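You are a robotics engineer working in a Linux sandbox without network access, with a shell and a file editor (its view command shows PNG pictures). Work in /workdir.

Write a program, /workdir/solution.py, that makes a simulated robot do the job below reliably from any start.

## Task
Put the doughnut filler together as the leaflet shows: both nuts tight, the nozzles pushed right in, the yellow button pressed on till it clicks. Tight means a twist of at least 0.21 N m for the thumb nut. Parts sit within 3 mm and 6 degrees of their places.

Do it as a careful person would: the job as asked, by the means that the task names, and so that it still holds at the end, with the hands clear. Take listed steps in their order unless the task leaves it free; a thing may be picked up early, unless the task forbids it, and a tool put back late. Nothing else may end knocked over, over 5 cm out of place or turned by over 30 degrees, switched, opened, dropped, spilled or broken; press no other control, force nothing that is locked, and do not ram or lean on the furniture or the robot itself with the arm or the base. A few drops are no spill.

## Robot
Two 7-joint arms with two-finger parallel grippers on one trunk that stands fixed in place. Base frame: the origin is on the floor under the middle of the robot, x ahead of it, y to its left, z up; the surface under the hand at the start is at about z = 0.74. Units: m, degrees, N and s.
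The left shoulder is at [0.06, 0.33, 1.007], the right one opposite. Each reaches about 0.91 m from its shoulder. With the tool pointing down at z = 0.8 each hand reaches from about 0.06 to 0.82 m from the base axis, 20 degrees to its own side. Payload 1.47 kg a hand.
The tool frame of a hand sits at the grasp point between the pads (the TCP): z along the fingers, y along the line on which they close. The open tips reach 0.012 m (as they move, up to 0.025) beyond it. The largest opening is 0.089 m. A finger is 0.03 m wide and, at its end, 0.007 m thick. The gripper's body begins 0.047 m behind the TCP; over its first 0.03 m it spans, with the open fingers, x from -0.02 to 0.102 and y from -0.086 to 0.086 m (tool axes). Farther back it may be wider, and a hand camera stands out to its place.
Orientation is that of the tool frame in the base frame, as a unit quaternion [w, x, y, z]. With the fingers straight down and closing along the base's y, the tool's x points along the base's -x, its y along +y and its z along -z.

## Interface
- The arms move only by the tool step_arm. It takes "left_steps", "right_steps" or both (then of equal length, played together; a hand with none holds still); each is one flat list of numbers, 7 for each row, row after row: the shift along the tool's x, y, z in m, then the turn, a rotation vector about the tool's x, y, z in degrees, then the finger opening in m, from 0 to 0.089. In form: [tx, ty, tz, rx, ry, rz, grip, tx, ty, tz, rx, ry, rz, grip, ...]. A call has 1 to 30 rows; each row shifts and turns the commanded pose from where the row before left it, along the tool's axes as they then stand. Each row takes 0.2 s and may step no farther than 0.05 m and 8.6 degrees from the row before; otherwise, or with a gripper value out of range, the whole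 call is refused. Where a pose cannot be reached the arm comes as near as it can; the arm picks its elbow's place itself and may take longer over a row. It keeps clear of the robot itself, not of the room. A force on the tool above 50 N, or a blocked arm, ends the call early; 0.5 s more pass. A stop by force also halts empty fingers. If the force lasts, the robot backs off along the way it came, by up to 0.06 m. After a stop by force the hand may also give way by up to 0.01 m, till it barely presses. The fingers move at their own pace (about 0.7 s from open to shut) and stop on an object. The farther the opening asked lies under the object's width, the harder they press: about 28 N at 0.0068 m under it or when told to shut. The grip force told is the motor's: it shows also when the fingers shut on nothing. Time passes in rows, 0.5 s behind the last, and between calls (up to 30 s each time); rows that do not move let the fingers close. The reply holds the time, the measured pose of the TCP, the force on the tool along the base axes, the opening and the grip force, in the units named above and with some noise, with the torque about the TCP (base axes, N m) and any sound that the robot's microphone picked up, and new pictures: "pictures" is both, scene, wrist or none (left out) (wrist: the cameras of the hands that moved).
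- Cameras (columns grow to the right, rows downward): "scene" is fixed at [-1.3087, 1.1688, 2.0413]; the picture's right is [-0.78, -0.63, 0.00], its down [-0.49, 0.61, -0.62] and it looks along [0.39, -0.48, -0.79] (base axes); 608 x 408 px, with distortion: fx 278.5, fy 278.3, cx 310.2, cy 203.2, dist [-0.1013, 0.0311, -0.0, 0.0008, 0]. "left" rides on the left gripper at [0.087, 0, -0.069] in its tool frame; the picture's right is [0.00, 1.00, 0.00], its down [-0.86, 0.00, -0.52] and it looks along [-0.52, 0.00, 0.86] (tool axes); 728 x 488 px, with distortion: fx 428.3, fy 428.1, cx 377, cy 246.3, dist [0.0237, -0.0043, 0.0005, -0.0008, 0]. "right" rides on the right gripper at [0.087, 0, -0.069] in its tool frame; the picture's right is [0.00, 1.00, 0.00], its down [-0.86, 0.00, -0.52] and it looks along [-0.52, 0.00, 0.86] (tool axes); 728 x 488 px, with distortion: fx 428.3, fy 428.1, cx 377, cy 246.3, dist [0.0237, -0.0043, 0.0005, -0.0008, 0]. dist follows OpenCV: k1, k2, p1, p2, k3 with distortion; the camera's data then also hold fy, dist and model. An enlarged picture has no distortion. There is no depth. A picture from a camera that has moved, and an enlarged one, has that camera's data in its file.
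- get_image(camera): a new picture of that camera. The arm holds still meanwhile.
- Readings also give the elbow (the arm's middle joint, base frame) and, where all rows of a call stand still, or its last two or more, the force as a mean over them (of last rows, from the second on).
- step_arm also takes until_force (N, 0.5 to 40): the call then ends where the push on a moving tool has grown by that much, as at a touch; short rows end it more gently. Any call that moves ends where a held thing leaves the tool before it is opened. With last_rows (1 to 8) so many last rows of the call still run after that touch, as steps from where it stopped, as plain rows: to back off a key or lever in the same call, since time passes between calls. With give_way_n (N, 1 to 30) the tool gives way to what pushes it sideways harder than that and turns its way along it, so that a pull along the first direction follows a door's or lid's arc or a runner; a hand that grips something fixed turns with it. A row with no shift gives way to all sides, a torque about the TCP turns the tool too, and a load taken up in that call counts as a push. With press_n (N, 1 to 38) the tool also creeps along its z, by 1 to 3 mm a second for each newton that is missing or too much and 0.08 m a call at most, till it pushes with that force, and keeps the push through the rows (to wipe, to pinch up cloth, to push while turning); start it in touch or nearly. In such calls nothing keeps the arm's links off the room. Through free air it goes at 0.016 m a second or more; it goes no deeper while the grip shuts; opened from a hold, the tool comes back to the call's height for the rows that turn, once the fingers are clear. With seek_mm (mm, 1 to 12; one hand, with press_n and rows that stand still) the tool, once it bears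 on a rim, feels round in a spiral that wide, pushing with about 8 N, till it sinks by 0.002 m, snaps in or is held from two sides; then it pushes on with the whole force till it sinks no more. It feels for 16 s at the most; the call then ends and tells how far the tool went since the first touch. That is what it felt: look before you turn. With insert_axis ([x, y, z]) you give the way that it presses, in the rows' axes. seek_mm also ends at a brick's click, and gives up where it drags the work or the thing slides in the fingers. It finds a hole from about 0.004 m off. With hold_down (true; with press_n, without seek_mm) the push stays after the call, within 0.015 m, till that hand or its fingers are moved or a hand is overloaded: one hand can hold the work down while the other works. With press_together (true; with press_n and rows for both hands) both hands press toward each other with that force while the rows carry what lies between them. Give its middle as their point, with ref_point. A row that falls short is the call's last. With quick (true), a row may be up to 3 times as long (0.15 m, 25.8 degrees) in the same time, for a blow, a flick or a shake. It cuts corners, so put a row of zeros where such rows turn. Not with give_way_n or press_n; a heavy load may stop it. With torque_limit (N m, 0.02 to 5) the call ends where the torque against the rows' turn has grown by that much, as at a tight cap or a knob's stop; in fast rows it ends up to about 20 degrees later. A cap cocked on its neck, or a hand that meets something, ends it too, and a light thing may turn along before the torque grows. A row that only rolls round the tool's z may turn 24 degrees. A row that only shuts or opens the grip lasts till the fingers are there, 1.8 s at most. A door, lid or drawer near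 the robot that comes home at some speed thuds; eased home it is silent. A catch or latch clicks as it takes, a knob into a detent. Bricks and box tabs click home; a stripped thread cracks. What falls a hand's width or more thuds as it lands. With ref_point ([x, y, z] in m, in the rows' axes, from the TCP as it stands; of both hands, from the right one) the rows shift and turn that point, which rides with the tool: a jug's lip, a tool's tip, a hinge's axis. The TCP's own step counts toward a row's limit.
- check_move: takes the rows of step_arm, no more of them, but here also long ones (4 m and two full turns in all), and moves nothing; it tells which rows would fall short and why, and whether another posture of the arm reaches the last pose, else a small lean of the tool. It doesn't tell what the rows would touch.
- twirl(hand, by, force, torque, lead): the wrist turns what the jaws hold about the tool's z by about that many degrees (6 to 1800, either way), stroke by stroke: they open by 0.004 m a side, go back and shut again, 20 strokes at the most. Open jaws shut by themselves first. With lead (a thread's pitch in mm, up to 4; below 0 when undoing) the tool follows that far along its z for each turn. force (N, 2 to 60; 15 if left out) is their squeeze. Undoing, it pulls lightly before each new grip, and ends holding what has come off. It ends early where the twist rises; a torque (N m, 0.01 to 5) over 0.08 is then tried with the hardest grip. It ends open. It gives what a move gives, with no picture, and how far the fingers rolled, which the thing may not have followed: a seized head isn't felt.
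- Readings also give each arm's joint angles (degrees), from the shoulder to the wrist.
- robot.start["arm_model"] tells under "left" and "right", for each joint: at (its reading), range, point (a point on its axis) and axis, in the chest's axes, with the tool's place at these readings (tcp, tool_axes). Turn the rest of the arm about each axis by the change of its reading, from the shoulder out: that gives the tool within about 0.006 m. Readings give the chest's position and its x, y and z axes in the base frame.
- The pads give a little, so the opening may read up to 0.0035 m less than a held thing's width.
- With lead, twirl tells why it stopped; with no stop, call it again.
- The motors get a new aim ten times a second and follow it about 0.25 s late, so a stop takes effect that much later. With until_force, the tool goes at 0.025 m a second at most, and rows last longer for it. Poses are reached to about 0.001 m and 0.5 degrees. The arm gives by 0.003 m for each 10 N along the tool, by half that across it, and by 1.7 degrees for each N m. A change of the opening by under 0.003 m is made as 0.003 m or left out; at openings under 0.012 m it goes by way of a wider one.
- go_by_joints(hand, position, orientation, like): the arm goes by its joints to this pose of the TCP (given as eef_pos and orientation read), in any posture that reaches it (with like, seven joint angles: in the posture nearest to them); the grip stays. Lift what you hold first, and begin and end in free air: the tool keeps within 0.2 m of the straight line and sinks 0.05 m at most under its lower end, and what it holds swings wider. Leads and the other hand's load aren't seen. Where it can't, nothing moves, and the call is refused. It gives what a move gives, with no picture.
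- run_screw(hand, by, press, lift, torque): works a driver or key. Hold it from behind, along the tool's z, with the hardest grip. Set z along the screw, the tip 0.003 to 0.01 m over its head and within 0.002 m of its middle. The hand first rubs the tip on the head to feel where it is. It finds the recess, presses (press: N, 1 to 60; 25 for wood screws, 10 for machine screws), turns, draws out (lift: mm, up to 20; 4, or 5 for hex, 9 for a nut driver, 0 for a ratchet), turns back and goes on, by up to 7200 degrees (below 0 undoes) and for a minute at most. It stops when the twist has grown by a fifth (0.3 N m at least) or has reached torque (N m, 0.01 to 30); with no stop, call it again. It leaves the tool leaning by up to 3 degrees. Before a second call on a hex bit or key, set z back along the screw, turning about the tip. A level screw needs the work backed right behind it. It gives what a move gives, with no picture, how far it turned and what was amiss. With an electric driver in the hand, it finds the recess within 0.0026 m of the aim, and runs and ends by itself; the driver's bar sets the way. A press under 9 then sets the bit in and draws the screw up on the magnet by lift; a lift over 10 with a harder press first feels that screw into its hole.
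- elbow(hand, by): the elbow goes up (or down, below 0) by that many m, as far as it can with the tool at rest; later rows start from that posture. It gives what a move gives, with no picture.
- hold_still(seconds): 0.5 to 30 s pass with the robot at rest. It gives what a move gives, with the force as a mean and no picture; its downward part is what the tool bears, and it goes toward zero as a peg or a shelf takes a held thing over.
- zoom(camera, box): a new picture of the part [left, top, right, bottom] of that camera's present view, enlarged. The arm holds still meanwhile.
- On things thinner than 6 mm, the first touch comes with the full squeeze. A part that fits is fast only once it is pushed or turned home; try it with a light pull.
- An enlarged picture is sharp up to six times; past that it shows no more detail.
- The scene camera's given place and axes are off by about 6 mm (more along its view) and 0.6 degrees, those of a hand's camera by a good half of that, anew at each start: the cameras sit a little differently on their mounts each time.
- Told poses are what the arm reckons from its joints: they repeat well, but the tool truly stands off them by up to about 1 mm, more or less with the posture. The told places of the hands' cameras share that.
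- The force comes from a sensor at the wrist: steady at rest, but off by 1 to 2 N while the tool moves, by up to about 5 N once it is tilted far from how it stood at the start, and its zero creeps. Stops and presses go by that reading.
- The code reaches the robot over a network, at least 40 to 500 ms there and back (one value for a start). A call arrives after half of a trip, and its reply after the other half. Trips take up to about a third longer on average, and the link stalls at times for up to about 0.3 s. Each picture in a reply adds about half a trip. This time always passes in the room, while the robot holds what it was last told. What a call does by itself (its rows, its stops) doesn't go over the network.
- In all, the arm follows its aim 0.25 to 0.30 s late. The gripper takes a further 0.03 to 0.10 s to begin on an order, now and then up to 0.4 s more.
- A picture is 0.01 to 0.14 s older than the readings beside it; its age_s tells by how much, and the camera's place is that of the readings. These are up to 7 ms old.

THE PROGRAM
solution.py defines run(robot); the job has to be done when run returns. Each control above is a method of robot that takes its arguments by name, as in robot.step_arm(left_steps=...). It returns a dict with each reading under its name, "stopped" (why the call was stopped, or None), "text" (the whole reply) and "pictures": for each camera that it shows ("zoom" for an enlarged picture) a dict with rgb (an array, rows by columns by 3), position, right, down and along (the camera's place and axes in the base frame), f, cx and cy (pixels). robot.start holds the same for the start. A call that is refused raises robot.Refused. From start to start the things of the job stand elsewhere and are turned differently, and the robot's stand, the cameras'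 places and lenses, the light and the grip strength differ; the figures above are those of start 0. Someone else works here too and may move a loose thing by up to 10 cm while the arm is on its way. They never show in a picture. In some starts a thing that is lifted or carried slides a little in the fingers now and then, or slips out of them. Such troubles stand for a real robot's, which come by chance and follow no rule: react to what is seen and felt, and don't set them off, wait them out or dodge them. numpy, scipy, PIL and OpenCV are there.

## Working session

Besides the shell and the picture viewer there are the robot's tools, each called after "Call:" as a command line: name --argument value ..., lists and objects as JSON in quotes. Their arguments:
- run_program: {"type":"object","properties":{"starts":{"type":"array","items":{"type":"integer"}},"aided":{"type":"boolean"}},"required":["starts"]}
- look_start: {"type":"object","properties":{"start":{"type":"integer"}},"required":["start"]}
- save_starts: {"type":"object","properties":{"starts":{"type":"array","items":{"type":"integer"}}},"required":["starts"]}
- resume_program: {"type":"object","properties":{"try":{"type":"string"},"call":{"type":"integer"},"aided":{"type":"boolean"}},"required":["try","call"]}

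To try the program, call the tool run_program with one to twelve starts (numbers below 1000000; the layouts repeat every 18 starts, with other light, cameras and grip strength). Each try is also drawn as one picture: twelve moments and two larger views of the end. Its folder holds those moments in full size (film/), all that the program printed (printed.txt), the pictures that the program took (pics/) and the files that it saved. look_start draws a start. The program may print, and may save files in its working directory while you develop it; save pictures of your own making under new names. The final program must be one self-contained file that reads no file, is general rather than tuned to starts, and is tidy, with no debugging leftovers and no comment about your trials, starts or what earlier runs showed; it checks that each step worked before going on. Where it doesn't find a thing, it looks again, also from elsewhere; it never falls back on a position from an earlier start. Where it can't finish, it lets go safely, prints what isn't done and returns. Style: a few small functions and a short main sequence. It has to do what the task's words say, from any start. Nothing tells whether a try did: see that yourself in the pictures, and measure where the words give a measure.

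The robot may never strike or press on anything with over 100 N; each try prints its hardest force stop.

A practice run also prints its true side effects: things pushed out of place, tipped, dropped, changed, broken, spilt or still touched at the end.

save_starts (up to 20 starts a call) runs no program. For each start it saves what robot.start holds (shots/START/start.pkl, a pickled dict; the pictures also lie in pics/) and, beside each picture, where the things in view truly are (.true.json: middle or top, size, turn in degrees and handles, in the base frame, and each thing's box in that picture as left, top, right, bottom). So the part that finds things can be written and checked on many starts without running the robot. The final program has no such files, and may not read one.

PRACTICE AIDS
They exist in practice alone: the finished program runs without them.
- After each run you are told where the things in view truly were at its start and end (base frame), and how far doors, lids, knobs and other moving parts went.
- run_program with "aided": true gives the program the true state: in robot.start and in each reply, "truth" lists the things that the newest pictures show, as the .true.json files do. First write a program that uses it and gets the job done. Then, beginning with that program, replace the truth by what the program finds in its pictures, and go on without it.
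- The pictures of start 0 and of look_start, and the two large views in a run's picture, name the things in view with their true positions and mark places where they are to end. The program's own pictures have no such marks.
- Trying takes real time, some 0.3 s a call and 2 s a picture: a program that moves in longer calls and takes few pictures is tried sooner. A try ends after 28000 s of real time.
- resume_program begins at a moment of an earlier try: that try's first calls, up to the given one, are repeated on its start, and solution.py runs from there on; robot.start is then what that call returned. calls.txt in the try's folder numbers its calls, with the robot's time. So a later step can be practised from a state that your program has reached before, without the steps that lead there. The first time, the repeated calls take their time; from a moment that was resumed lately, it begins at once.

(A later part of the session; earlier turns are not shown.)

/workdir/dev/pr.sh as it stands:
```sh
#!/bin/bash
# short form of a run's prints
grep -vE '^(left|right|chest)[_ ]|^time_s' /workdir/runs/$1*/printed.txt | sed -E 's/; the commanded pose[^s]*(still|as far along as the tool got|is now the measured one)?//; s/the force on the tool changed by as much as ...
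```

```bash
cd /workdir && dev/pr.sh 017_start13 260 | grep -v "  find" | grep -vE "carried|aloft view|host q|lifted" | head -150
```

```text
[31 72s] left [ -4.84   2.46 -10.21   0.19  -0.02   0.31]
[31 72s] right [-2.01  3.89 -2.11 -0.02 -0.08  0.19]
[31 72s] base [449.59  -6.72 740.   -88.92   0.    -0.  ]
[31 72s] == survey 05:40:50 cpu 20
[31 72s] pull 0.0 room 62.40080545100649 {np.float64(0.0): 0}
[31 72s] == pan 05:41:03 cpu 26
[34 102s] pick pan left lean 0 view 14 q 0.63 moved [-1.09  0.83 -0.    0.01 -0.    0.  ]
[37 106s]   gripped 56.0 24.9 force [ 0.3 -0.3  0.2] off [-0.34  0.1   0.01 -0.05 -0.08  0.08]
[38 107s]   held view 15 q 0.68 side [ 0.   -0.18  0.   -0.    0.    0.  ] seen [-0.12  0.04  0.41  0.03  0.05 -0.03]
[42 115s]   hold view 16 q 0.61 0.68 slid 0.4 [-0.09  0.06 -0.19 -0.08  0.14 -0.05]
[44 118s]   machine view 17 q 0.61 moved [-1.48  0.65 -0.16 -0.17 -0.   -0.  ]
[44 118s]   hold view 17 q 0.57 0.63 slid 1.2 [ 1.03  0.15 -0.02 -0.11  0.13  0.03]
[44 118s]   injected [-1.    0.67  0.   -0.3   0.    0.  ]
[46 121s]   lowered True short 0.3 off [-1.35  0.72 -0.26 -0.34  0.    0.  ] [ 0.  -0.4 -0.3] [0.05, -0.1, -0.01]
[49 124s]   placed view 18 q 0.60 machine [ 0.03 -0.19 -0.    0.18] part [-0.69 -0.43 -0.1   0.12 -0.56  1.  ]
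[49 124s] == block 05:43:09 cpu 27
[53 132s] pick block left lean 0 view 19 q 0.03 moved [-3.78 -1.19 -0.    1.   -0.    0.  ]
block: the block is not where it was
[53 132s]   SETBACK [558.54 328.95 762.   -90.96  -0.    -0.  ]
[65 166s] pick block left lean 1 view 23 q 0.88 moved [-0.39 -0.46  0.01  0.03  0.    0.  ]
[68 171s]   gripped 56.0 28.1 force [-1.9  0.1  3.6] off [-0.25  0.23 -0.17 -0.14  0.15 -0.13]
[69 172s]   held view 24 q 0.74 side [ 0.    0.08  0.   -0.05  0.    0.  ] seen [-0.61  0.18  0.55  0.06 -0.05 -0.08]
[73 180s]   hold view 25 q 0.71 0.73 slid 0.3 [ 0.01  0.03 -0.   -0.05 -0.01 -0.21]
[75 182s]   machine view 26 q 0.64 moved [ 0.35 -0.49 -0.13  0.13 -0.   -0.  ]
[75 182s]   hold view 26 q 0.58 0.67 slid 0.4 [ 0.27 -0.07  0.03 -0.07 -0.06 -0.2 ]
[75 182s]   injected [ 1.19  0.16  0.   -0.3   0.    0.  ]
[77 184s]   lowered True short 67.9 off [  1.11  -0.21 -67.9   -0.33  -0.15  -0.03] [ 0.4  0.2 -5.3] [0.0, 0.06, 0.0]
[78 193s]   sought ['e first touch: [0.0006, 0.0007, -0.0662]'] ): it sank and bears again, or is held from two sidess now th []
[78 193s]   after seek True short 1.0 off [ 0.76 -0.97 -1.01  0.32  0.58  0.37] [-0.6  0.1 -3. ] [0.25, -0.05, 0.07]
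[81 196s]   placed view 27 q 0.78 machine [ 0.02  0.3  -0.   -0.1 ] part [ 0.75  0.55  0.36 -0.07 -0.11 -0.44]
[81 196s] == valve 05:46:23 cpu 44
[86 211s] pick valve right lean 0 view 28 q 0.83 moved [-0.31  0.1   0.    0.    0.    0.  ]
[89 216s]   gripped 12.0 20.0 force [-0.6 -0.2  0.1] off [ 0.28  0.63 -0.28 -0.02  0.16 -0.04]
[90 217s]   held view 29 q 0.43 side [ 0.    0.43  0.    0.06  0.   -0.  ] seen [-0.13 -0.04 -0.35  0.    0.82 -0.04]
[94 226s]   hold view 30 q 0.34 0.37 slid 0.9 [ 0.98  0.11 -0.58  0.   -1.33 -0.1 ]
[96 229s]   machine view 31 q 0.65 moved [ 1.07  0.06 -0.04 -0.12 -0.   -0.  ]
[96 229s]   hold view 31 q 0.21 0.37 slid 0.5 [-0.19  0.04 -0.35 -0.   -0.21 -0.04]
[98 233s]   lowered False short -0.6 off [-0.07 -0.24  0.57 -0.12  0.05 -0.11] [-0.8 -0.6  2.8] [0.02, 0.01, -0.01]
[101 236s]   placed view 32 q 0.58 machine [ 0.07  0.19 -0.    0.01] part [ 0.24  0.11  0.78 -0.    0.46 -0.17]
[101 236s] == sleeve 05:48:17 cpu 48
[105 243s] pick sleeve right lean 0 view 33 q 0.73 moved [ 0.12 -0.23 -0.   -0.   -0.   -0.  ]
[108 247s]   gripped 24.400000000000002 21.9 force [-0.5 -0.3  0.1] off [ 0.46 -0.47 -0.01 -0.01 -0.16  0.02]
[109 248s]   held view 34 q 0.50 side [-0.   -0.49 -0.    0.   -0.   -0.  ] seen [-0.1   0.01  0.24 -0.   -0.38 -0.06]
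[114 260s]   hold view 35 q 0.51 0.55 slid 0.3 [-0.32  0.06  0.12 -0.    0.09 -0.03]
[116 263s]   machine view 36 q 0.66 moved [-0.14 -0.18  0.   -0.04 -0.    0.  ]
[116 263s]   hold view 36 q 0.35 0.50 slid 0.6 [-0.13 -0.09  0.39  0.    0.43  0.09]
[118 266s]   lowered True short 14.0 off [  0.73  -0.06 -14.03   0.04   0.22  -0.12] [-0.9 -0.4  0.5] [0.05, -0.13, 0.0]
[119 275s]   sought [' first touch: [-0.0032, 0.0008, -0.0129]'] d): it sank and bears again, or is held from two sidess now t []
[119 275s]   after seek True short 1.2 off [-1.78  1.45 -1.23  0.61  0.06 -0.07] [-0.5 -0.2  0.6] [0.03, -0.09, 0.0]
[122 278s]   placed view 37 q 0.70 machine [-0.14  1.04  0.   -0.28] part [-0.24 -0.02 -0.93 -0.    0.13 -1.5 ]
[122 278s] == gasket 05:51:01 cpu 50
[127 293s] pick gasket left lean 0 view 38 q 0.68 moved [ 0.56  1.18  0.    0.09 -0.    0.  ]
[130 298s]   gripped 52.0 22.4 force [-0.1 -0.3  0.4] off [ 0.07 -0.13  0.51  0.1   0.08  0.08]
[131 298s]   held view 39 q 0.78 side [ 0.    0.01 -0.    0.05 -0.   -0.  ] seen [ 0.51 -0.08 -0.66 -0.09  0.12  0.03]
[135 307s]   hold view 40 q 0.59 0.71 slid 0.8 [-0.14  0.04  0.19  0.1  -0.33 -0.12]
[137 309s]   machine view 41 q 0.62 moved [-1.13  0.59 -0.71  0.33 -0.    0.  ]
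[137 309s]   hold view 41 q 0.62 0.68 slid 0.5 [ 0.03  0.07  0.22  0.01 -0.14 -0.15]
[137 309s]   injected [-0.66 -1.    0.   -0.3   0.    0.  ]
[139 313s]   lowered True short 16.9 off [ -0.52  -0.43 -16.94  -0.33   0.16  -0.16] [ 0.6 -0.1  0. ] [0.04, -0.04, -0.07]
[140 324s]   sought [' first touch: [-0.0003, 0.0003, -0.0056]'] ): it sank and bears again, or is held from two sidess now th []
[140 324s]   after seek True short 10.7 off [ -0.83  -0.22 -10.74  -0.31  -1.88  -1.2 ] [0.8 0.1 0.8] [0.0, -0.05, -0.04]
[141 328s]   waggled False short 10.4 off [ -1.04   0.17 -10.44  -0.54  -1.8   -1.6 ] [-0.6  1.4  5.9] [0.04, -0.02, 0.08]
[142 329s]   lowered True short 10.5 off [ -1.04   0.27 -10.54  -0.55  -1.88  -1.35] [0.  0.5 0.8] [-0.08, -0.08, -0.02]
[143 338s]   sought ['e first touch: [0.0005, 0.0007, -0.0096]'] ): it sank and bears again, or is held from two sidess now th []
[143 338s]   after seek True short 0.9 off [-0.36  0.6  -0.94  0.4  -0.32 -0.  ] [0.8 0.5 1. ] [-0.01, -0.03, 0.02]
[146 342s]   placed view 42 q 0.80 machine [ 0.03  0.31 -0.   -0.21] part [ 0.31  0.03  0.76  0.23 -0.16 -0.23]
[146 342s] == plate 05:55:09 cpu 52
[150 347s] pick plate left lean 0 view 43 q 0.67 moved [ 0.26  1.11  0.    0.09 -0.    0.  ]
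[153 352s]   gripped 56.0 28.2 force [-0.6  0.2 -0.1] off [ 0.31 -0.27 -0.29  0.02 -0.08  0.08]
[154 353s]   held view 44 q 0.76 side [ 0.   -0.03 -0.   -0.08 -0.   -0.  ] seen [ 0.57  0.03 -0.68  0.09  0.01 -0.04]
[158 361s]   hold view 45 q 0.63 0.70 slid 0.4 [-0.19 -0.08  0.09  0.1  -0.09  0.11]
[160 363s]   machine view 46 q 0.66 moved [-0.11 -0.35 -0.06  0.23 -0.    0.  ]
[160 363s]   hold view 46 q 0.66 0.71 slid 0.4 [-0.04  0.05  0.21  0.07 -0.09  0.06]
[160 363s]   injected [-0.36 -1.14  0.   -0.3   0.    0.  ]
[162 366s]   lowered True short 23.0 off [ -0.8   -0.66 -23.    -0.67   0.24  -0.08] [ 0.2 -0.1 -1.8] [0.0, 0.0, 0.01]
[163 370s]   sought [' the first touch: [0.0007, 0.0, -0.0055]'] ): it sank and bears again, or is held from two sidess now th []
[163 370s]   after seek True short 17.4 off [ -0.9   -0.06 -17.4   -1.16   1.94  -0.19] [-0.1 -0.4 -1.5] [0.06, -0.01, 0.01]
[164 374s]   waggled False short 5.9 off [-0.8   0.76 -5.9  -0.99  0.89 -0.26] [2.1 1.6 2.6] [-0.41, 0.03, -0.03]
[165 375s]   lowered True short 5.4 off [-0.89  0.46 -5.4  -0.67  1.05 -0.26] [0.4 1.4 0.4] [-0.17, 0.01, -0.07]
[166 385s]   sought [' first touch: [-0.0004, 0.0006, -0.0049]'] ): it sank and bears again, or is held from two sidess now th []
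[166 385s]   after seek True short 0.4 off [-0.28 -0.03 -0.4  -0.34 -0.08 -0.08] [ 1.1 -0.8 -1.4] [-0.03, -0.03, -0.04]
[169 388s]   placed view 47 q 0.77 machine [-0.39  0.5   0.    0.19] part [-0.05 -0.1   1.94 -0.06  0.05  0.01]
[169 388s] == nut 1 05:59:22 cpu 54
[173 395s] pick nut 1 left lean 0 view 48 q 0.41 moved [ 0.03  0.35 -0.    0.75 -0.    0.  ]
[176 399s]   gripped 28.0 22.1 force [-0.2 -0.5  0.1] off [ 0.04 -0.19  0.25  0.19  0.11 -0.01]
[177 400s]   held view 49 q 0.24 side [-0.   -0.27 -0.    0.17 -0.    0.  ] seen [-0.8   0.05  0.59  0.   -0.46 -0.03]
[181 409s]   hold view 50 q 0.18 0.33 slid 0.7 [-0.51  0.46  0.13  0.03  0.86 -0.15]
[183 411s]   machine view 51 q 0.40 moved [-0.88 -1.41  0.88  0.27 -0.    0.  ]
[183 411s]   hold view 51 q 0.20 0.32 slid 0.7 [-0.75  0.27 -0.06  0.02  0.57 -0.1 ]
[185 415s]   lowered True short 7.5 off [-0.56 -0.65 -7.52  0.05 -0.07  0.17] [ 0.3 -0.2  0.2] [0.08, 0.06, 0.02]
[186 476s]   twirled fingers rolled: 1030.0 | strokes: 7 nut [ -0.45   0.05   4.02 155.03  -0.07   0.76] 42.0 [-0.4 -0.1  0.2]
[187 536s]   twirled fingers rolled: 900.0 | strokes: 6 nut [ -0.22   0.81   1.62 154.46  -0.05  -0.22] 42.0 [-0.2 -0.2  0.3]
[188 570s]   twirled fingers rolled: 232.0 | strokes: 4 | stopped: the twist at the wrist rose to the torque asked for nut [ -0.65   0.39   1.42 -31.42   0.21  -0.46] 42.0 [-0.3  0.2 -0.2]
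[191 573s]   placed view 52 q 0.45 machine [-0.04  0.26  0.   -0.08] part [ 0.12 -0.74 -0.83  1.39 -0.61  0.37]
[191 573s] == nut 2 06:13:46 cpu 57
[195 580s] pick nut 2 left lean 0 view 53 q 0.56 moved [-0.93  0.28 -0.    0.45 -0.   -0.  ]
[198 585s]   gripped 28.8 21.8 force [-0.5 -0.3  0.3] off [-0.09 -0.07 -0.35  0.08 -0.1  -0.06]
[199 586s]   held view 54 q 0.30 side [ 0.    0.27  0.    0.23  0.   -0.  ] seen [-0.41 -0.02  0.66  0.01 -0.66 -0.02]
[203 594s]   hold view 55 q 0.32 0.39 slid 0.8 [-0.57  0.18  0.49  0.01  0.59 -0.06]
[205 596s]   machine view 56 q 0.46 moved [ 0.11  0.04  0.01  0.14 -0.    0.  ]
[205 596s]   hold view 56 q 0.29 0.37 slid 0.7 [-0.93  0.09 -0.01  0.05  1.09  0.06]
[207 600s]   lowered True short 7.5 off [-0.21 -0.11 -7.51 -0.08 -0.03 -0.04] [-0.5 -0.1  0.7] [0.05, -0.08, 0.02]
[208 664s]   twirled fingers rolled: 1140.0 | strokes: 7 nut [  -0.07    0.47    4.21 -164.9    -0.06    0.1 ] 42.8 [-0.6 -0.6  0.3]
[209 723s]   twirled fingers rolled: 900.0 | strokes: 6 nut [  -1.3    -0.06    1.52 -165.66   -0.71   -0.55] 42.8 [-0.1 -0.4 -0.2]
[210 748s]   twirled fingers rolled: 138.0 | strokes: 3 | stopped: the twist at the wrist rose to the torque asked for nut [ -0.9    0.19   1.81 -74.18   0.6   -0.21] 42.8 [-0.2 -0.2  0.3]
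[213 751s]   placed view 57 q 0.49 machine [ 0.02 -0.37  0.   -0.21] part [-1.21 -0.39 -1.32 13.85 -0.5   0.31]
[213 751s] == nozzle 1 06:23:43 cpu 60
[217 762s] pick nozzle 1 left lean 0 view 58 q 0.38 moved [-0.    1.82 -1.33 -0.    0.    0.04]
[220 766s]   gripped 16.400000000000002 20.9 force [-0.5 -0.2  0.2] off [-0.49  0.    0.7   0.13 -0.24 -0.08]
[221 766s]   held view 59 q 0.27 side [-0.   -0.48 -0.    0.5  -0.    0.  ] seen [ 0.2   0.03 -0.66 -0.08 -0.25 -0.01]
[225 775s]   hold view 60 q 0.21 0.39 slid 2.7 [-1.82  0.47  1.48 -0.24 -0.43 -0.15]
[227 778s]   machine view 61 q 0.41 moved [-0.33  0.82  0.32 -0.   -0.29  0.  ]
[227 778s]   hold view 61 q 0.34 0.40 slid 1.6 [-0.16  0.25  0.72 -0.03 -0.97 -0.08]
[229 782s]   lowered True short 8.2 off [ 8.19  0.27  2.02 -0.03  0.16  0.27] [ 1.2 -0.8 -3.4] [0.03, 0.05, 0.0]
[230 784s]   pushed 8  short -1.9 off [-1.9  -0.09  1.99 -0.03  0.28  0.16] [-3.5  0.4 -4.5]
[233 788s]   placed view 62 q 0.46 machine [-0.   -0.05 -0.46 -0.  ] part [ 0.58  0.11  0.47 -0.01  2.99 -0.29]
[233 788s] == nozzle 2 06:25:26 cpu 65
[237 799s] pick nozzle 2 left lean 0 view 63 q 0.48 moved [-0.    1.87 -0.99  0.   -0.    0.02]
[240 803s]   gripped 16.400000000000002 22.8 force [-0.4 -0.6  0.3] off [ 0.14  0.1   0.1  -0.17  0.08  0.08]
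[241 804s]   held view 64 q 0.38 side [-0.    0.29 -0.   -0.04  0.   -0.  ] seen [-0.24  0.01  0.32 -0.01  0.72 -0.  ]
[245 814s]   hold view 65 q 0.29 0.39 slid 0.7 [-0.45  0.2   0.2  -0.01 -0.3  -0.06]
[247 817s]   machine view 66 q 0.39 moved [ 0.89 -1.07  0.2  -0.    0.22  0.  ]
[247 817s]   hold view 66 q 0.22 0.45 slid 0.7 [-0.36  0.33  0.04 -0.13 -0.23 -0.11]
[249 820s]   lowered True short 17.5 off [-17.49  -0.26   0.81  -0.11   0.04   0.26] [-0.3  0.4  0.5] [-0.01, -0.15, 0.03]
[250 824s]   sought ['the first touch: [0.018, 0.0012, 0.0002]'] ): it sank and bears again, or is held from two sidess now th []
[250 824s]   after seek True short -0.3 off [ 0.33 -0.72  0.54  0.57 -1.56  0.51] [-1.5 -0.3  0.3] [0.02, -0.05, 0.01]
[251 825s]   pushed 8  short -0.3 off [ 0.32 -0.62  0.54  0.57 -1.68  0.74] [-6.5  2.6  2.7]
[254 828s]   placed view 67 q 0.32 machine [ 0.01 -0.78  0.71  0.  ] part [ 0.04  0.15  1.83 -0.    0.52 -0.12]
[254 828s] == plunger 06:27:21 cpu 69
[259 838s] pick plunger right lean 0 view 68 q 0.65 moved [ 0.51  0.14 -0.   -0.   -0.   -0.  ]
[262 842s]   gripped 15.2 21.5 force [-0.1 -0.4 -0.6] off [ 0.22 -0.41  0.48  0.24  0.2   0.12]
[263 843s]   held view 69 q 0.44 side [-0.   -0.7  -0.   -0.07  0.   -0.  ] seen [-0.63  0.05  0.5  -0.   -0.31 -0.25]
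[267 851s]   hold view 70 q 0.44 0.50 slid 0.5 [-0.31  0.14 -0.13 -0.   -0.14  0.04]
[269 854s]   machine view 71 q 0.48 moved [-0.88 -0.39  0.49  0.28 -0.    0.  ]
[269 854s]   hold view 71 q 0.45 0.52 slid 0.4 [-0.16  0.29  0.19 -0.   -0.15  0.15]
[271 860s]   lowered False short -0.1 off [-0.05  0.17  0.13 -0.13 -0.24 -0.01] [ 0.1 -0.3  1. ] [0.05, 0.01, 0.0]
[274 863s]   placed view 72 q 0.62 machine [-0.01 -0.03 -0.    0.  ] part [ 0.09  0.37 -0.97 -0.   -0.12 -0.38]
[274 863s] == button 06:28:48 cpu 72
[279 876s] pick button left lean 0 view 73 q 0.35 moved [-0.06  1.29 -0.   -0.    0.    0.  ]
[282 883s]   gripped 37.6 17.2 force [0.1 0.4 1.6] off [-0.02  0.48 -1.12 -0.09 -0.1   0.13]
[283 884s]   held view 74 q 0.28 side [ 0.    0.92  0.   -0.02 -0.   -0.  ] seen [-3.14 -0.1   1.43  0.01  2.58 -0.  ]
[287 891s]   hold view 75 q 0.14 0.28 slid 2.2 [-1.32  0.05  1.13 -0.01 -0.83  0.04]
[289 893s]   machine view 76 q 0.43 moved [ 0.01  0.23 -0.14  0.07 -0.    0.  ]
[289 893s]   hold view 76 q 0.15 0.30 slid 2.9 [-0.99  0.06  1.49 -0.01 -2.02  0.06]
[291 898s]   lowered False short -0.0 off [-0.18 -0.18  0.01  0.07 -0.03 -0.12] [-0.4 -0.6  2.9] [0.02, 0.04, 0.0]
[292 899s]   pushed 8  short -0.6 off [-0.41  1.33  0.6   0.06 -0.09 -0.34] [-0.6 -0.7  7.6]
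[295 903s]   placed view 77 q 0.43 machine [-0.09  0.12 -0.   -0.03] part [ 1.02 -1.07 -1.19 -0.   -0.09  0.02]
[295 903s] == hopper 06:30:38 cpu 76
[300 915s] pick hopper right lean 0 view 78 q 0.52 moved [ 0.15  0.25  0.   -0.   -0.   -0.  ]
[303 919s]   gripped 6.0 27.4 force [-0.6 -0.1 -0.3] off [ 0.16 -0.01 -0.25 -0.02  0.01  0.26]
```

View /workdir/runs/017_start13/film.png

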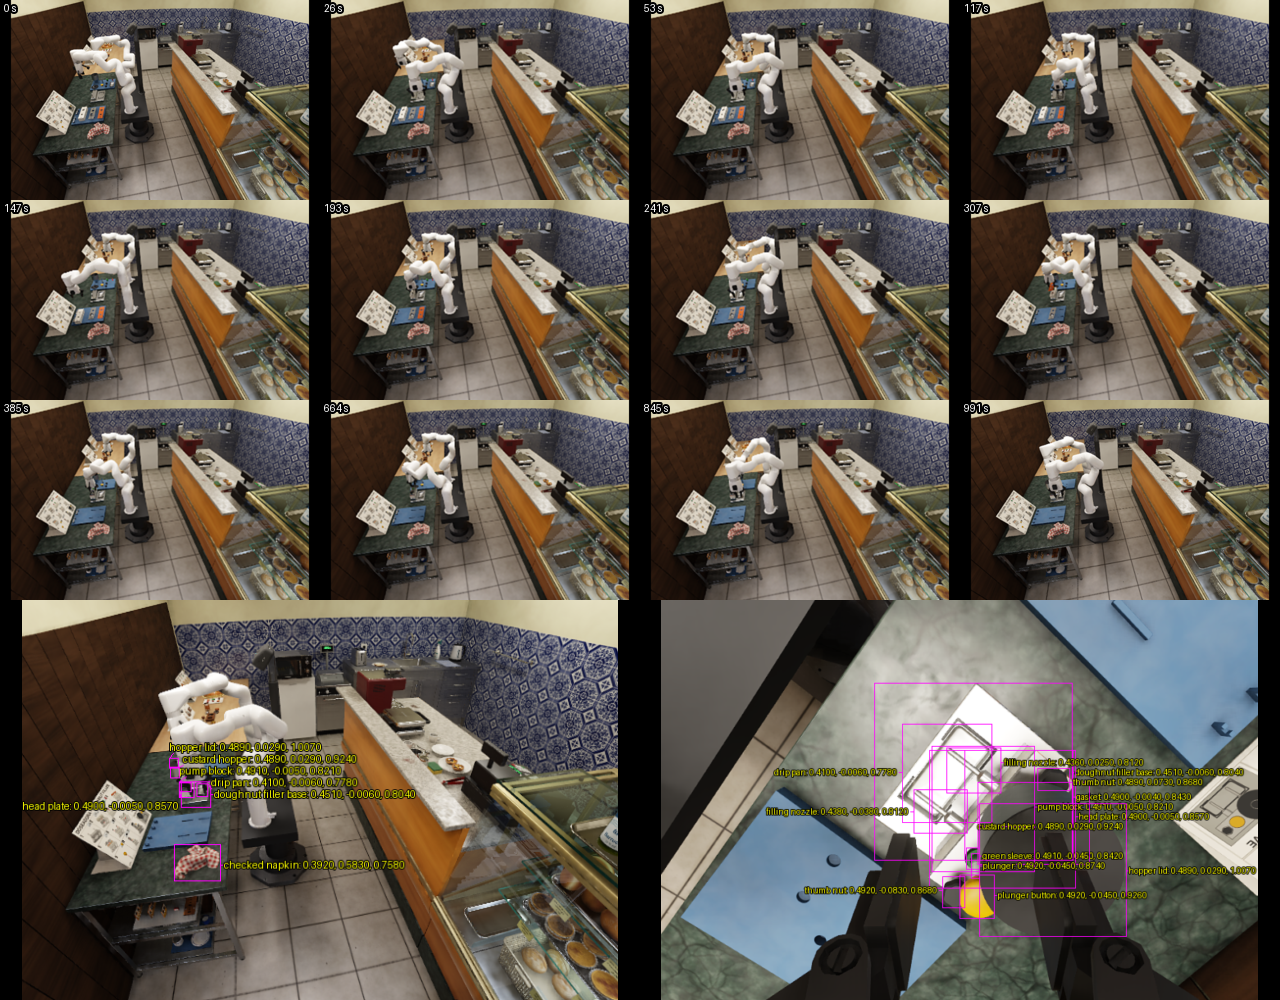

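```bash
cd /workdir && for s in 4 5 8 9 10 11 13 14; do echo "=== $s"; dev/pr.sh 017_start$s 200 | grep -E "^[a-z]|SETBACK|GAVE|==|relay|pull|CRASH|Error" ; done; grep -i -E "click|sound|thud" runs/017_start13/calls.txt | head; sed -n 225,235p runs/017_start13/calls.txt | cut -c1-400
```

```text
=== 4
[31 79s] == survey 05:41:25 cpu 20
[31 79s] pull 0.0 room 41.844714656393506 {np.float64(0.0): 0}
[31 79s] == pan 05:41:38 cpu 24
[49 136s] == block 05:43:41 cpu 25
[69 186s] == valve 05:46:19 cpu 27
[88 221s] == sleeve 05:48:09 cpu 28
[107 258s] == gasket 05:50:17 cpu 30
gasket: the gasket slipped out of the fingers
[118 279s]   SETBACK [556.82 624.08 909.4  -50.54   0.08   0.33]
[148 373s] == plate 05:55:58 cpu 59
[168 414s] == nut 1 05:58:11 cpu 61
[190 601s] == nut 2 06:14:06 cpu 64
[213 805s] == nozzle 1 06:25:32 cpu 66
[233 846s] == nozzle 2 06:27:20 cpu 71
nozzle 2: no hand can bring the nozzle 2 to its place
[233 846s]   SETBACK [807.08 820.55 779.   -91.15  90.     3.03]
nozzle 2: the nozzle 2 was not found
[277 1012s]   SETBACK [807.08 820.55 779.   -91.15  90.     3.03]
nozzle 2: the nozzle 2 was not found
[319 1180s]   SETBACK [807.08 820.55 779.   -91.15  90.     3.03]
[319 1180s] GAVE UP the nozzle 2 could not be dealt with
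[319 1180s] == plunger 06:38:57 cpu 195
[338 1232s] == button 06:41:53 cpu 198
button: the left hand did not arrive (out of reach)
[359 1275s]   SETBACK [637.88 483.18 910.6   -0.06  -0.98  -0.04]
button: the button was not found
[400 1446s]   SETBACK [637.88 483.18 910.6   -0.06  -0.98  -0.04]
button: the button was not found
[440 1635s]   SETBACK [637.88 483.18 910.6   -0.06  -0.98  -0.04]
[440 1635s] GAVE UP the button could not be dealt with
[440 1635s] == hopper 06:57:16 cpu 373
[458 1689s] == lid 06:59:38 cpu 376
[477 1726s] == end 07:01:20 cpu 379
=== 5
[31 71s] == survey 05:40:56 cpu 19
[31 71s] pull 60.0 room 109.99159302878734 {np.float64(0.0): 5, np.float64(20.0): 2, np.float64(40.0): 1, np.float64(60.0): 0}
base: the base slipped out of the fingers
[38 115s]   SETBACK [ 636.14   78.03  749.54 -103.95   -0.      2.21]
[47 131s] pull 20.0 room 67.33988157956205 {np.float64(0.0): 1, np.float64(20.0): 0}
[54 174s]   pulled None [15.2 -0.7  0.1] 58.0 [-4.5   8.5   3.3   0.14  0.12  1.13]
base: the left hand did not arrive (out of reach)
[56 177s]   SETBACK [ 627.28   84.71  742.87 -104.12    0.07    1.11]
[65 193s] pull 0.0 room 41.77085646184729 {np.float64(0.0): 0}
[65 193s] == pan 05:47:27 cpu 128
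[85 239s] == block 05:49:37 cpu 129
block: the base was not found
[109 308s]   SETBACK [ 390.4   576.16 1377.75  -72.18   13.54   24.82]
block: the block was not found
[162 536s]   SETBACK [394.67 574.3  770.02 -72.3   13.49  24.7 ]
block: the block was not found
[206 744s]   SETBACK [394.67 574.3  770.02 -72.3   13.49  24.7 ]
[206 744s] GAVE UP the block could not be dealt with
[206 744s] == end 06:08:57 cpu 369
=== 8
[31 75s] == survey 05:42:17 cpu 20
[31 75s] pull 40.0 room 57.156185077172026 {np.float64(0.0): 1, np.float64(20.0): 1, np.float64(40.0): 0}
[38 117s]   pulled None [12.3  3.1  0. ] 58.1 [ 3.34 11.32 -0.47  1.36 -0.62  1.44]
base: the left hand did not arrive (out of reach)
[40 120s]   SETBACK [599.28  95.16 739.53 -46.36  -0.62   1.44]
[49 137s] pull 0.0 room 17.32745607332312 {np.float64(0.0): 0}
[49 137s] == pan 05:44:51 cpu 55
[72 218s] == block 05:48:40 cpu 57
[102 328s] == valve 05:54:24 cpu 58
valve: the right hand did not arrive (out of reach)
[128 438s]   SETBACK [607.33 141.85 839.45 -47.37  -0.5    1.88]
[162 570s] == sleeve 06:06:52 cpu 74
sleeve: the right hand did not arrive (out of reach)
[188 668s]   SETBACK [654.99  95.56 840.84 -47.57  -0.91   2.03]
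[216 726s] == gasket 06:14:52 cpu 78
[246 824s] == plate 06:22:03 cpu 80
[276 919s] == nut 1 06:32:03 cpu 83
[307 1117s] == nut 2 06:46:31 cpu 86
nut 2: the right hand did not arrive (out of reach)
[333 1222s]   SETBACK [669.76  50.24 876.06 -75.88   0.11   3.51]
nut 2: the nut 2 is not where it was
[367 1380s]   SETBACK [664.07  46.19 858.56  70.9   85.65 102.25]
nut 2: the nut 2 is not where it was
[401 1517s]   SETBACK [664.13  46.   858.56  71.09  85.65 102.25]
[402 1518s] GAVE UP the nut 2 could not be dealt with
[402 1518s] == nozzle 1 07:08:02 cpu 228
nozzle 1: the left hand did not arrive (out of reach)
[417 1550s]   SETBACK [579.38 106.62 812.7  131.83  60.33 -91.63]
nozzle 1: the nozzle 1 was not found
[466 1699s]   SETBACK [580.78 107.79 810.23 131.67  60.52 -91.99]
nozzle 1: the nozzle 1 was not found
[510 1860s]   SETBACK [580.78 107.79 810.23 131.67  60.52 -91.99]
[510 1860s] GAVE UP the nozzle 1 could not be dealt with
[510 1860s] == nozzle 2 07:21:18 cpu 341
nozzle 2: the left hand did not arrive (out of reach)
[536 1942s]   SETBACK [659.51  81.14 810.59 139.11  61.31 -83.79]
nozzle 2: the nozzle 2 was not found
[582 2093s]   SETBACK [659.51  81.14 810.59 139.11  61.31 -83.79]
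nozzle 2: no hand can bring the nozzle 2 to its place
[603 2169s]   SETBACK [658.42  79.85 810.59 138.21  61.31 -83.79]
[603 2169s] GAVE UP the nozzle 2 could not be dealt with
[603 2169s] == plunger 07:41:20 cpu 617
plunger: go_by_joints was refused: it found no way there; nothing moved
[645 2340s]   SETBACK [ 321.83 -240.84 1245.7   107.3     0.14  -23.52]
plunger: the plunger is not where it was
[680 2471s]   SETBACK [671.39 152.09 857.05 -43.35  82.88 177.9 ]
plunger: the plunger is not where it was
[706 2574s]   SETBACK [671.48 151.91 856.96 -43.43  83.   177.88]
[708 2578s] GAVE UP the plunger could not be dealt with
[708 2578s] == end 07:57:37 cpu 776
=== 9
[31 85s] == survey 05:42:23 cpu 21
[31 85s] pull 0.0 room 58.08054690375742 {np.float64(0.0): 0}
[31 85s] == pan 05:42:28 cpu 23
[51 160s] == block 05:45:35 cpu 24
[71 205s] == valve 05:47:43 cpu 25
[90 244s] == sleeve 05:49:25 cpu 27
[110 291s] == gasket 05:52:11 cpu 29
[139 387s] == plate 05:59:42 cpu 31
[159 430s] == nut 1 06:02:01 cpu 33
nut 1: the nut 1 slipped out of the fingers
[169 450s]   SETBACK [528.32  44.42 855.2  -90.89   0.3    0.17]
nut 1: the nut 1 was not found
[215 648s]   SETBACK [528.32  44.42 855.2  -90.89   0.3    0.17]
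nut 1: the nut 1 was not found
[259 860s]   SETBACK [528.32  44.42 855.2  -90.89   0.3    0.17]
[259 860s] GAVE UP the nut 1 could not be dealt with
[259 860s] == nut 2 06:16:31 cpu 210
[280 1068s] == nozzle 1 06:30:23 cpu 213
[301 1115s] == nozzle 2 06:32:22 cpu 218
[322 1180s] == plunger 06:36:09 cpu 223
[342 1224s] == button 06:38:09 cpu 226
button: the left hand did not arrive (out of reach)
[364 1270s]   SETBACK [ 520.89  232.17  908.19 -109.09   -0.03    1.06]
button: the button was not found
[409 1470s]   SETBACK [ 520.89  232.17  908.19 -109.09   -0.03    1.06]
button: the button was not found
[453 1682s]   SETBACK [ 520.89  232.17  908.19 -109.09   -0.03    1.06]
[453 1682s] GAVE UP the button could not be dealt with
[453 1682s] == hopper 06:54:30 cpu 410
[471 1737s] == lid 06:56:50 cpu 413
[491 1781s] == end 06:58:46 cpu 417
=== 10
[31 71s] == survey 05:42:07 cpu 21
[31 71s] pull 0.0 room 47.947871317203614 {np.float64(0.0): 0}
[31 71s] == pan 05:42:23 cpu 28
[51 133s] == block 05:44:43 cpu 29
block: the block is not where it was
[56 143s]   SETBACK [724.28 276.27 762.   -90.82   0.    -0.  ]
[84 214s] == valve 05:47:57 cpu 47
[104 252s] == sleeve 05:49:35 cpu 52
sleeve: the sleeve is not where it was
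[108 258s]   SETBACK [ 657.3  -404.26  762.    -77.49   -0.      0.  ]
sleeve: the sleeve is not where it was
[120 281s]   SETBACK [ 657.48 -404.3   762.    -77.49   -0.      0.  ]
sleeve: the sleeve is not where it was
[132 304s]   SETBACK [ 657.53 -404.19  762.    -77.49   -0.      0.  ]
[134 306s] GAVE UP the sleeve could not be dealt with
[134 306s] == end 05:51:30 cpu 54
=== 11
[31 69s] == survey 05:41:58 cpu 21
[31 69s] pull 0.0 room 29.537856872182218 {np.float64(0.0): 0}
[31 69s] == pan 05:42:09 cpu 25
[50 127s] == block 05:44:22 cpu 26
[71 169s] == valve 05:46:15 cpu 27
[91 202s] == sleeve 05:47:43 cpu 29
[110 236s] == gasket 05:49:29 cpu 30
[130 273s] == plate 05:51:59 cpu 32
[151 311s] == nut 1 05:53:56 cpu 34
[173 495s] == nut 2 06:08:12 cpu 37
[196 676s] == nozzle 1 06:18:05 cpu 40
[218 724s] == nozzle 2 06:20:28 cpu 45
[239 767s] == plunger 06:22:25 cpu 50
[259 800s] == button 06:23:41 cpu 53
button: the right hand did not arrive (out of reach)
[281 838s]   SETBACK [ 441.37   47.97  909.76 -131.74    1.53    0.52]
button: the button was not found
[327 1020s]   SETBACK [ 441.37   47.97  909.76 -131.74    1.53    0.52]
button: the button was not found
[371 1212s]   SETBACK [ 441.37   47.97  909.76 -131.74    1.53    0.52]
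[371 1212s] GAVE UP the button could not be dealt with
[371 1212s] == hopper 06:39:31 cpu 237
[393 1297s] == lid 06:45:34 cpu 241
[412 1332s] == end 06:46:55 cpu 245
=== 13
[31 72s] == survey 05:40:50 cpu 20
[31 72s] pull 0.0 room 62.40080545100649 {np.float64(0.0): 0}
[31 72s] == pan 05:41:03 cpu 26
[49 124s] == block 05:43:09 cpu 27
block: the block is not where it was
[53 132s]   SETBACK [558.54 328.95 762.   -90.96  -0.    -0.  ]
[81 196s] == valve 05:46:23 cpu 44
[101 236s] == sleeve 05:48:17 cpu 48
[122 278s] == gasket 05:51:01 cpu 50
[146 342s] == plate 05:55:09 cpu 52
[169 388s] == nut 1 05:59:22 cpu 54
[191 573s] == nut 2 06:13:46 cpu 57
[213 751s] == nozzle 1 06:23:43 cpu 60
[233 788s] == nozzle 2 06:25:26 cpu 65
[254 828s] == plunger 06:27:21 cpu 69
[274 863s] == button 06:28:48 cpu 72
[295 903s] == hopper 06:30:38 cpu 76
[315 942s] == lid 06:32:27 cpu 79
[334 974s] == end 06:33:49 cpu 82
=== 14
[31 83s] == survey 05:41:49 cpu 21
[31 83s] pull 0.0 room 89.24875311739481 {np.float64(0.0): 0}
[31 83s] == pan 05:41:57 cpu 23
[50 148s] == block 05:44:36 cpu 24
[73 205s] == valve 05:47:37 cpu 25
[93 247s] == sleeve 05:49:28 cpu 27
[112 283s] == gasket 05:51:26 cpu 28
[132 322s] == plate 05:53:26 cpu 30
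[152 377s] == nut 1 05:58:44 cpu 32
[175 566s] == nut 2 06:13:51 cpu 35
[197 751s] == nozzle 1 06:23:32 cpu 38
[218 796s] == nozzle 2 06:25:20 cpu 42
[238 840s] == plunger 06:27:20 cpu 46
[259 888s] == button 06:29:16 cpu 49
button: the right hand did not arrive (out of reach)
[280 929s]   SETBACK [602.22  41.8  910.15 -27.75  -0.48   0.92]
button: the button was not found
[326 1133s]   SETBACK [602.22  41.8  910.15 -27.75  -0.48   0.92]
button: the button was not found
[370 1343s]   SETBACK [602.22  41.8  910.15 -27.75  -0.48   0.92]
[370 1343s] GAVE UP the button could not be dealt with
[370 1343s] == hopper 06:46:31 cpu 240
hopper: the hopper is not where it was
[374 1367s]   SETBACK [ 646.48 -327.61  744.    -88.57    0.      0.  ]
[406 1508s] == lid 06:57:27 cpu 290
[425 1545s] == end 06:59:01 cpu 294
225 774.7 s step_arm
226 777.0 s step_arm
227 777.8 s step_arm
228 779.8 s step_arm
229 782.1 s step_arm
230 784.4 s step_arm
231 786.2 s step_arm
232 787.5 s step_arm
233 788.3 s step_arm
234 792.0 s step_arm
235 797.1 s go_by_joints
```

```bash
cd /workdir && echo == 8; dev/pr.sh 017_start8 240 | grep -v "  find" | sed -n 1,95p
```

```text
== 8
[31 75s] left [ 0.91 -0.28 -0.9   0.35  0.18  0.22]
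[31 75s] right [ 0.19 -3.88  1.33  0.3   0.15  0.01]
[31 75s] base [643.66  90.04 740.   -47.72   0.     0.  ]
[31 75s] == survey 05:42:17 cpu 20
[31 75s] pull 40.0 room 57.156185077172026 {np.float64(0.0): 1, np.float64(20.0): 1, np.float64(40.0): 0}
[34 110s] pick base left lean 12 view 14 q 0.55 moved [-0.54  0.63  0.    0.02  0.   -0.  ]
[37 114s]   gripped 58.3 28.4 force [-1.9  1.7  1.9] off [-0.36 -0.34 -0.02 -0.02  0.11  0.12]
[38 117s]   pulled None [12.3  3.1  0. ] 58.1 [ 3.34 11.32 -0.47  1.36 -0.62  1.44]
base: the left hand did not arrive (out of reach)
[40 120s]   SETBACK [599.28  95.16 739.53 -46.36  -0.62   1.44]
[49 137s] pull 0.0 room 17.32745607332312 {np.float64(0.0): 0}
[49 137s] == pan 05:44:51 cpu 55
[53 155s] pick pan right lean 0 view 18 q 0.64 moved [-0.84  0.04 -0.    0.12 -0.    0.  ]
[56 160s]   gripped 55.9 28.0 force [ 0.2 -0.2 -0.1] off [ 0.19  0.01  0.41 -0.05  0.08 -0.08]
[57 161s]   held view 19 q 0.52 side [0.   0.86 0.   0.53 0.   0.  ] seen [-0.05  0.03  0.54 -0.03  0.66  0.01]
[58 162s]   lifted 55.9 force [ 0.2 -0.5 -1. ]
[60 167s]   carried, roll -24 off 0.9 None [31.2 35.9  9.2 72.8 -6.4 70.2 86.6] (array([36.38, 35.65,  1.56, 72.66, -1.55, 70.28, 84.  ]), np.float64(0.0013427521835523263))
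[61 168s]   aloft view 20 q 0.58 moved [ 1.01 -0.08 -0.23 -0.49 -0.01 -0.01]
[61 168s]   hold view 20 q 0.35 0.60 slid 1.0 [ 0.2  -0.29 -0.25 -0.48 -0.64  0.04]
[63 171s]   machine view 21 q 0.59 moved [ 0.92 -0.03 -0.23 -0.31 -0.01 -0.  ]
[63 171s]   host q 0.59 moved [ 0.92 -0.04 -0.23 -0.31 -0.01 -0.  ]
[63 171s]   hold view 21 q 0.38 0.57 slid 1.3 [-0.25 -0.37 -0.09 -0.48 -0.59  0.08]
[63 171s]   injected [ 0.71 -0.97  0.    0.3   0.    0.  ]
[65 174s]   lowered True short 3.1 off [-0.07 -0.67 -3.09  0.14 -0.07 -0.21] [-0.2 -0.6  0.8] [0.08, 0.11, 0.05]
[66 191s]   sought [' the first touch: [-0.0012, 0.0, -0.001]']  []
[66 191s]   after seek False short 1.8 off [-0.64 -0.06 -1.81  1.    0.73  0.25] [ 0.8 -1.2  6.9] [-0.23, 0.0, 0.17]
[67 195s]   waggled False short 1.7 off [-0.78 -0.06 -1.71  1.    0.78  0.15] [1.5 0.  3.9] [-0.23, -0.08, 0.08]
[68 196s]   lowered True short 1.7 off [-0.78  0.08 -1.71  1.    0.84  0.3 ] [ 2.3  0.4 -0.2] [0.1, 0.02, 0.11]
[69 214s]   sought ['the first touch: [0.001, 0.0004, -0.001]']  []
[69 214s]   after seek False short 0.4 off [-0.39 -0.89 -0.38  1.09  0.92 -1.04] [ -8.4 -10.1   9.6] [0.05, 0.07, 0.53]
[72 218s]   placed view 22 q 0.64 machine [ 0.16  0.07 -0.    0.39] part [-0.17  0.06  2.06 -0.63 -0.62 -1.58]
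[72 218s] == block 05:48:40 cpu 57
[77 232s] pick block left lean 0 view 23 q 0.82 moved [-0.5   0.04  0.   -0.03  0.   -0.  ]
[80 237s]   gripped 55.9 27.8 force [-0.3 -0.8  0.1] off [ 0.6  -0.26 -0.79  0.2  -0.08  0.24]
[81 238s]   held view 24 q 0.73 side [ 0.    0.21 -0.    0.04  0.    0.  ] seen [-0.    0.   -0.05 -0.02  0.17  0.01]
[82 239s]   lifted 55.9 force [ 0.  -0.4 -5.1]
[84 244s]   carried, roll -69 off 0.8 None [ 25.4  27.4  -5.2  84.6   1.   66.7 -26.4] (array([ 19.51,  27.46,   2.28,  84.55,  -2.56,  66.83, -24.  ]), np.float64(0.00326907825238424))
[85 245s]   aloft view 25 q 0.47 moved [-2.06 -1.81  0.24  0.56  0.01  0.01]
[85 245s]   hold view 25 q 0.39 0.61 slid 0.6 [ 0.41 -0.21 -0.34 -0.01  0.03 -0.1 ]
[87 248s]   machine view 26 q 0.55 moved [-2.35 -1.63  0.26  0.71  0.02  0.01]
[87 248s]   host q 0.81 moved [-2.27 -1.7   0.26  0.62  0.02  0.01]
[87 248s]   hold view 26 q 0.56 0.66 slid 0.6 [ 0.44 -0.14 -0.17  0.03 -0.1  -0.08]
[87 248s]   injected [-0.49  1.09  0.    0.3   0.    0.  ]
[89 251s]   lowered True short 66.9 off [ -0.92   0.61 -66.86   0.16  -0.57   0.16] [-0.9 -0.8 -4.2] [0.22, 0.05, 0.04]
[90 262s]   sought ['e first touch: [0.0052, -0.002, -0.0069]'] ): it sank and bears again, or is held from two sidess now th []
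[90 262s]   after seek True short 59.8 off [  4.35  -1.53 -59.85  -0.88  -4.37   0.34] [ 0.6 -1.9 -1.6] [0.23, 0.1, 0.02]
[91 265s]   waggled False short 58.3 off [  5.13  -0.72 -58.26  -1.38  -4.74   0.34] [ 0.  -2.5  0.1] [0.36, 0.17, 0.12]
[92 267s]   lowered True short 57.8 off [  5.26  -0.7  -57.76  -1.5   -4.53   0.43] [ 1.1 -2.3 -2.8] [0.09, -0.06, 0.08]
[93 284s]   sought ['first touch: [-0.0034, -0.0031, -0.0004]']  []
[93 284s]   after seek False short 57.9 off [  4.98   3.61 -57.89  -4.4   -3.31   1.15] [ 2.4  5.3 -0.7] [0.18, -0.28, 0.42]
[94 288s]   waggled False short 57.6 off [  5.13   4.75 -57.62  -5.22  -3.3    0.82] [ 3.2  3.5 -1.8] [0.24, -0.13, 0.77]
[95 289s]   lowered True short 57.6 off [  5.14   4.89 -57.63  -5.38  -3.23   0.97] [-0.7 -1.4 -3.2] [0.16, -0.13, 0.16]
[96 306s]   sought ['first touch: [-0.0047, -0.0045, -0.0015]']  []
[96 306s]   after seek False short 56.3 off [  5.08  11.44 -56.32  -9.37  -0.31   3.17] [14.1 -6.4 -4.3] [0.43, -0.03, 0.49]
[97 310s]   waggled False short 56.2 off [  5.01  11.66 -56.23  -9.36   0.16   3.2 ] [ 7.7 -3.3  0.6] [0.14, -0.37, 0.47]
[98 311s]   lowered True short 56.1 off [  5.02  11.94 -56.14  -9.58   0.13   3.31] [-0.4 -0.5 -3.3] [-0.07, -0.49, 0.11]
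[99 325s]   sought [' first touch: [-0.0027, 0.0015, -0.0565]'] ): it sank and bears again, or is held from two sidess now th []
[99 325s]   after seek True short -0.4 off [  1.53  14.22   0.29 -11.85   3.4   -0.6 ] [-0.7  0.4 -3.2] [-0.06, -0.16, 0.08]
[102 328s]   placed view 27 q 0.19 machine [ 0.92  0.66 -0.03 -0.39] part [ 0.2  -0.53  0.7  -0.23  0.95  4.11]
[102 328s] == valve 05:54:24 cpu 58
[107 342s] pick valve right lean 15 view 28 q 0.79 moved [-0.18  0.27  0.    0.    0.    0.  ]
[110 346s]   gripped 12.0 17.1 force [ 0.1 -0.6 -0.3] off [ 1.08 -0.37  0.2   0.03 -0.07  0.23]
[111 347s]   held view 29 q 0.23 side [ 0.    0.14  0.   -0.02  0.    0.  ] seen [-0.38  0.04 -0.46 -0.01  1.21 -0.02]
[112 349s]   lifted 12.0 force [ 0.5 -0.2 -0.6]
[114 355s]   carried, roll -9 off 0.3 None [ 32.1  41.   13.6  67.1 -10.1  56.3   1.6] (array([41.59, 40.58, -1.45, 66.77,  1.77, 56.3 , -4.  ]), np.float64(0.0014492454435331339))
[115 356s]   aloft view 30 q 0.32 moved [ 1.59  1.22  0.48 -0.41 -0.01 -0.  ]
[115 356s]   hold view 30 q 0.29 0.35 slid 1.3 [ 1.41 -0.21 -0.3   0.08 -1.22  0.25]
[117 359s]   machine view 31 q 0.29 moved [ 1.52  1.47  0.64 -0.45 -0.01 -0.  ]
[117 359s]   host q 0.22 moved [ 1.71  1.47  0.64 -0.3  -0.01 -0.  ]
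[117 359s]   hold view 31 q 0.20 0.35 slid 0.7 [ 0.58 -0.41 -0.07  0.1  -0.71  0.22]
[119 362s]   lowered True short 15.1 off [  4.55  -0.13 -14.38   0.19   0.1    0.09] [ 0.5 -1.   0.8] [0.11, 0.06, 0.07]
[120 379s]   sought ['e first touch: [0.0002, 0.0007, -0.0004]']  []
[120 379s]   after seek False short 14.7 off [  4.85  -0.14 -13.88   1.06   0.71  -0.39] [-0.7 -2.3  8.4] [0.06, 0.1, 0.08]
[121 380s]   lowered True short 14.6 off [  3.87  -0.26 -14.06   0.11   0.39  -0.13] [ 0.5 -0.4  0.4] [0.07, 0.09, 0.05]
[122 398s]   sought [' first touch: [-0.0006, 0.0013, -0.0006]']  []
[122 398s]   after seek False short 14.1 off [  4.25  -1.27 -13.44   0.81   0.46  -0.38] [0.1 0.6 7.2] [0.05, 0.11, 0.03]
[123 399s]   lowered True short 14.0 off [  3.41  -0.82 -13.57  -0.12   0.33   0.05] [ 0.1 -0.3  0.6] [0.06, 0.03, 0.04]
[124 416s]   sought ['e first touch: [0.0002, 0.0012, -0.0004]']  []
[124 416s]   after seek False short 13.7 off [  4.55  -1.   -12.93   0.75   0.23  -0.29] [-0.9 -2.9  9.1] [0.04, 0.13, 0.06]
[125 418s]   lowered True short 13.4 off [  3.57  -1.33 -12.9   -0.14   0.65  -0.08] [ 0.2 -0.5  0.5] [0.12, 0.02, 0.04]
[126 435s]   sought ['e the first touch: [0.0, 0.001, -0.0007]']  []
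[126 435s]   after seek False short 12.7 off [  4.71  -2.22 -11.85   0.84   0.44  -0.13] [-0.2 -1.   8.4] [0.05, 0.04, 0.04]
valve: the right hand did not arrive (out of reach)
[128 438s]   SETBACK [607.33 141.85 839.45 -47.37  -0.5    1.88]
[140 476s] pick valve left lean 1 view 35 q 0.75 moved [ 0.33  0.6  -0.01 -0.   -0.   -0.  ]
[143 480s]   gripped 12.0 19.8 force [-0.6 -0.6  0.5] off [-0.05 -0.31  0.21  0.21  0.17  0.19]
[144 481s]   held view 36 q 0.36 side [ 0.   -0.12  0.   -0.1   0.    0.  ] seen [-0.04  0.01  0.16  0.    0.04  0.05]
[145 482s]   lifted 12.0 force [-0.7 -0.7  0. ]
[147 488s]   carried, roll 119 off 0.6 None [ 9.1 21.1 12.6 93.6 -6.3 64.4  6.7] (array([18.17, 20.69,  1.9 , 93.59, -2.09, 64.39,  4.  ]), np.float64(0.0022109588892341397))
[148 488s]   aloft view 37 q 0.38 moved [-0.24 -0.3   0.96 -0.04 -0.   -0.  ]
[148 488s]   hold view 37 q 0.36 0.44 slid 0.3 [-0.15  0.17  0.07 -0.    0.55  0.  ]
[150 491s]   machine view 38 q 0.37 moved [-0.31 -0.14  1.25 -0.04 -0.   -0.  ]
[150 491s]   host q 0.22 moved [0.35 1.18 1.21 0.06 0.   0.  ]
[150 491s]   hold view 38 q 0.39 0.49 slid 0.5 [-0.32  0.24  0.38 -0.    0.46  0.08]
[152 494s]   lowered True short 14.5 off [  0.58  -0.29 -14.54   0.03   0.05  -0.11] [-0.8 -0.7  0.3] [0.1, -0.13, 0.04]
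```

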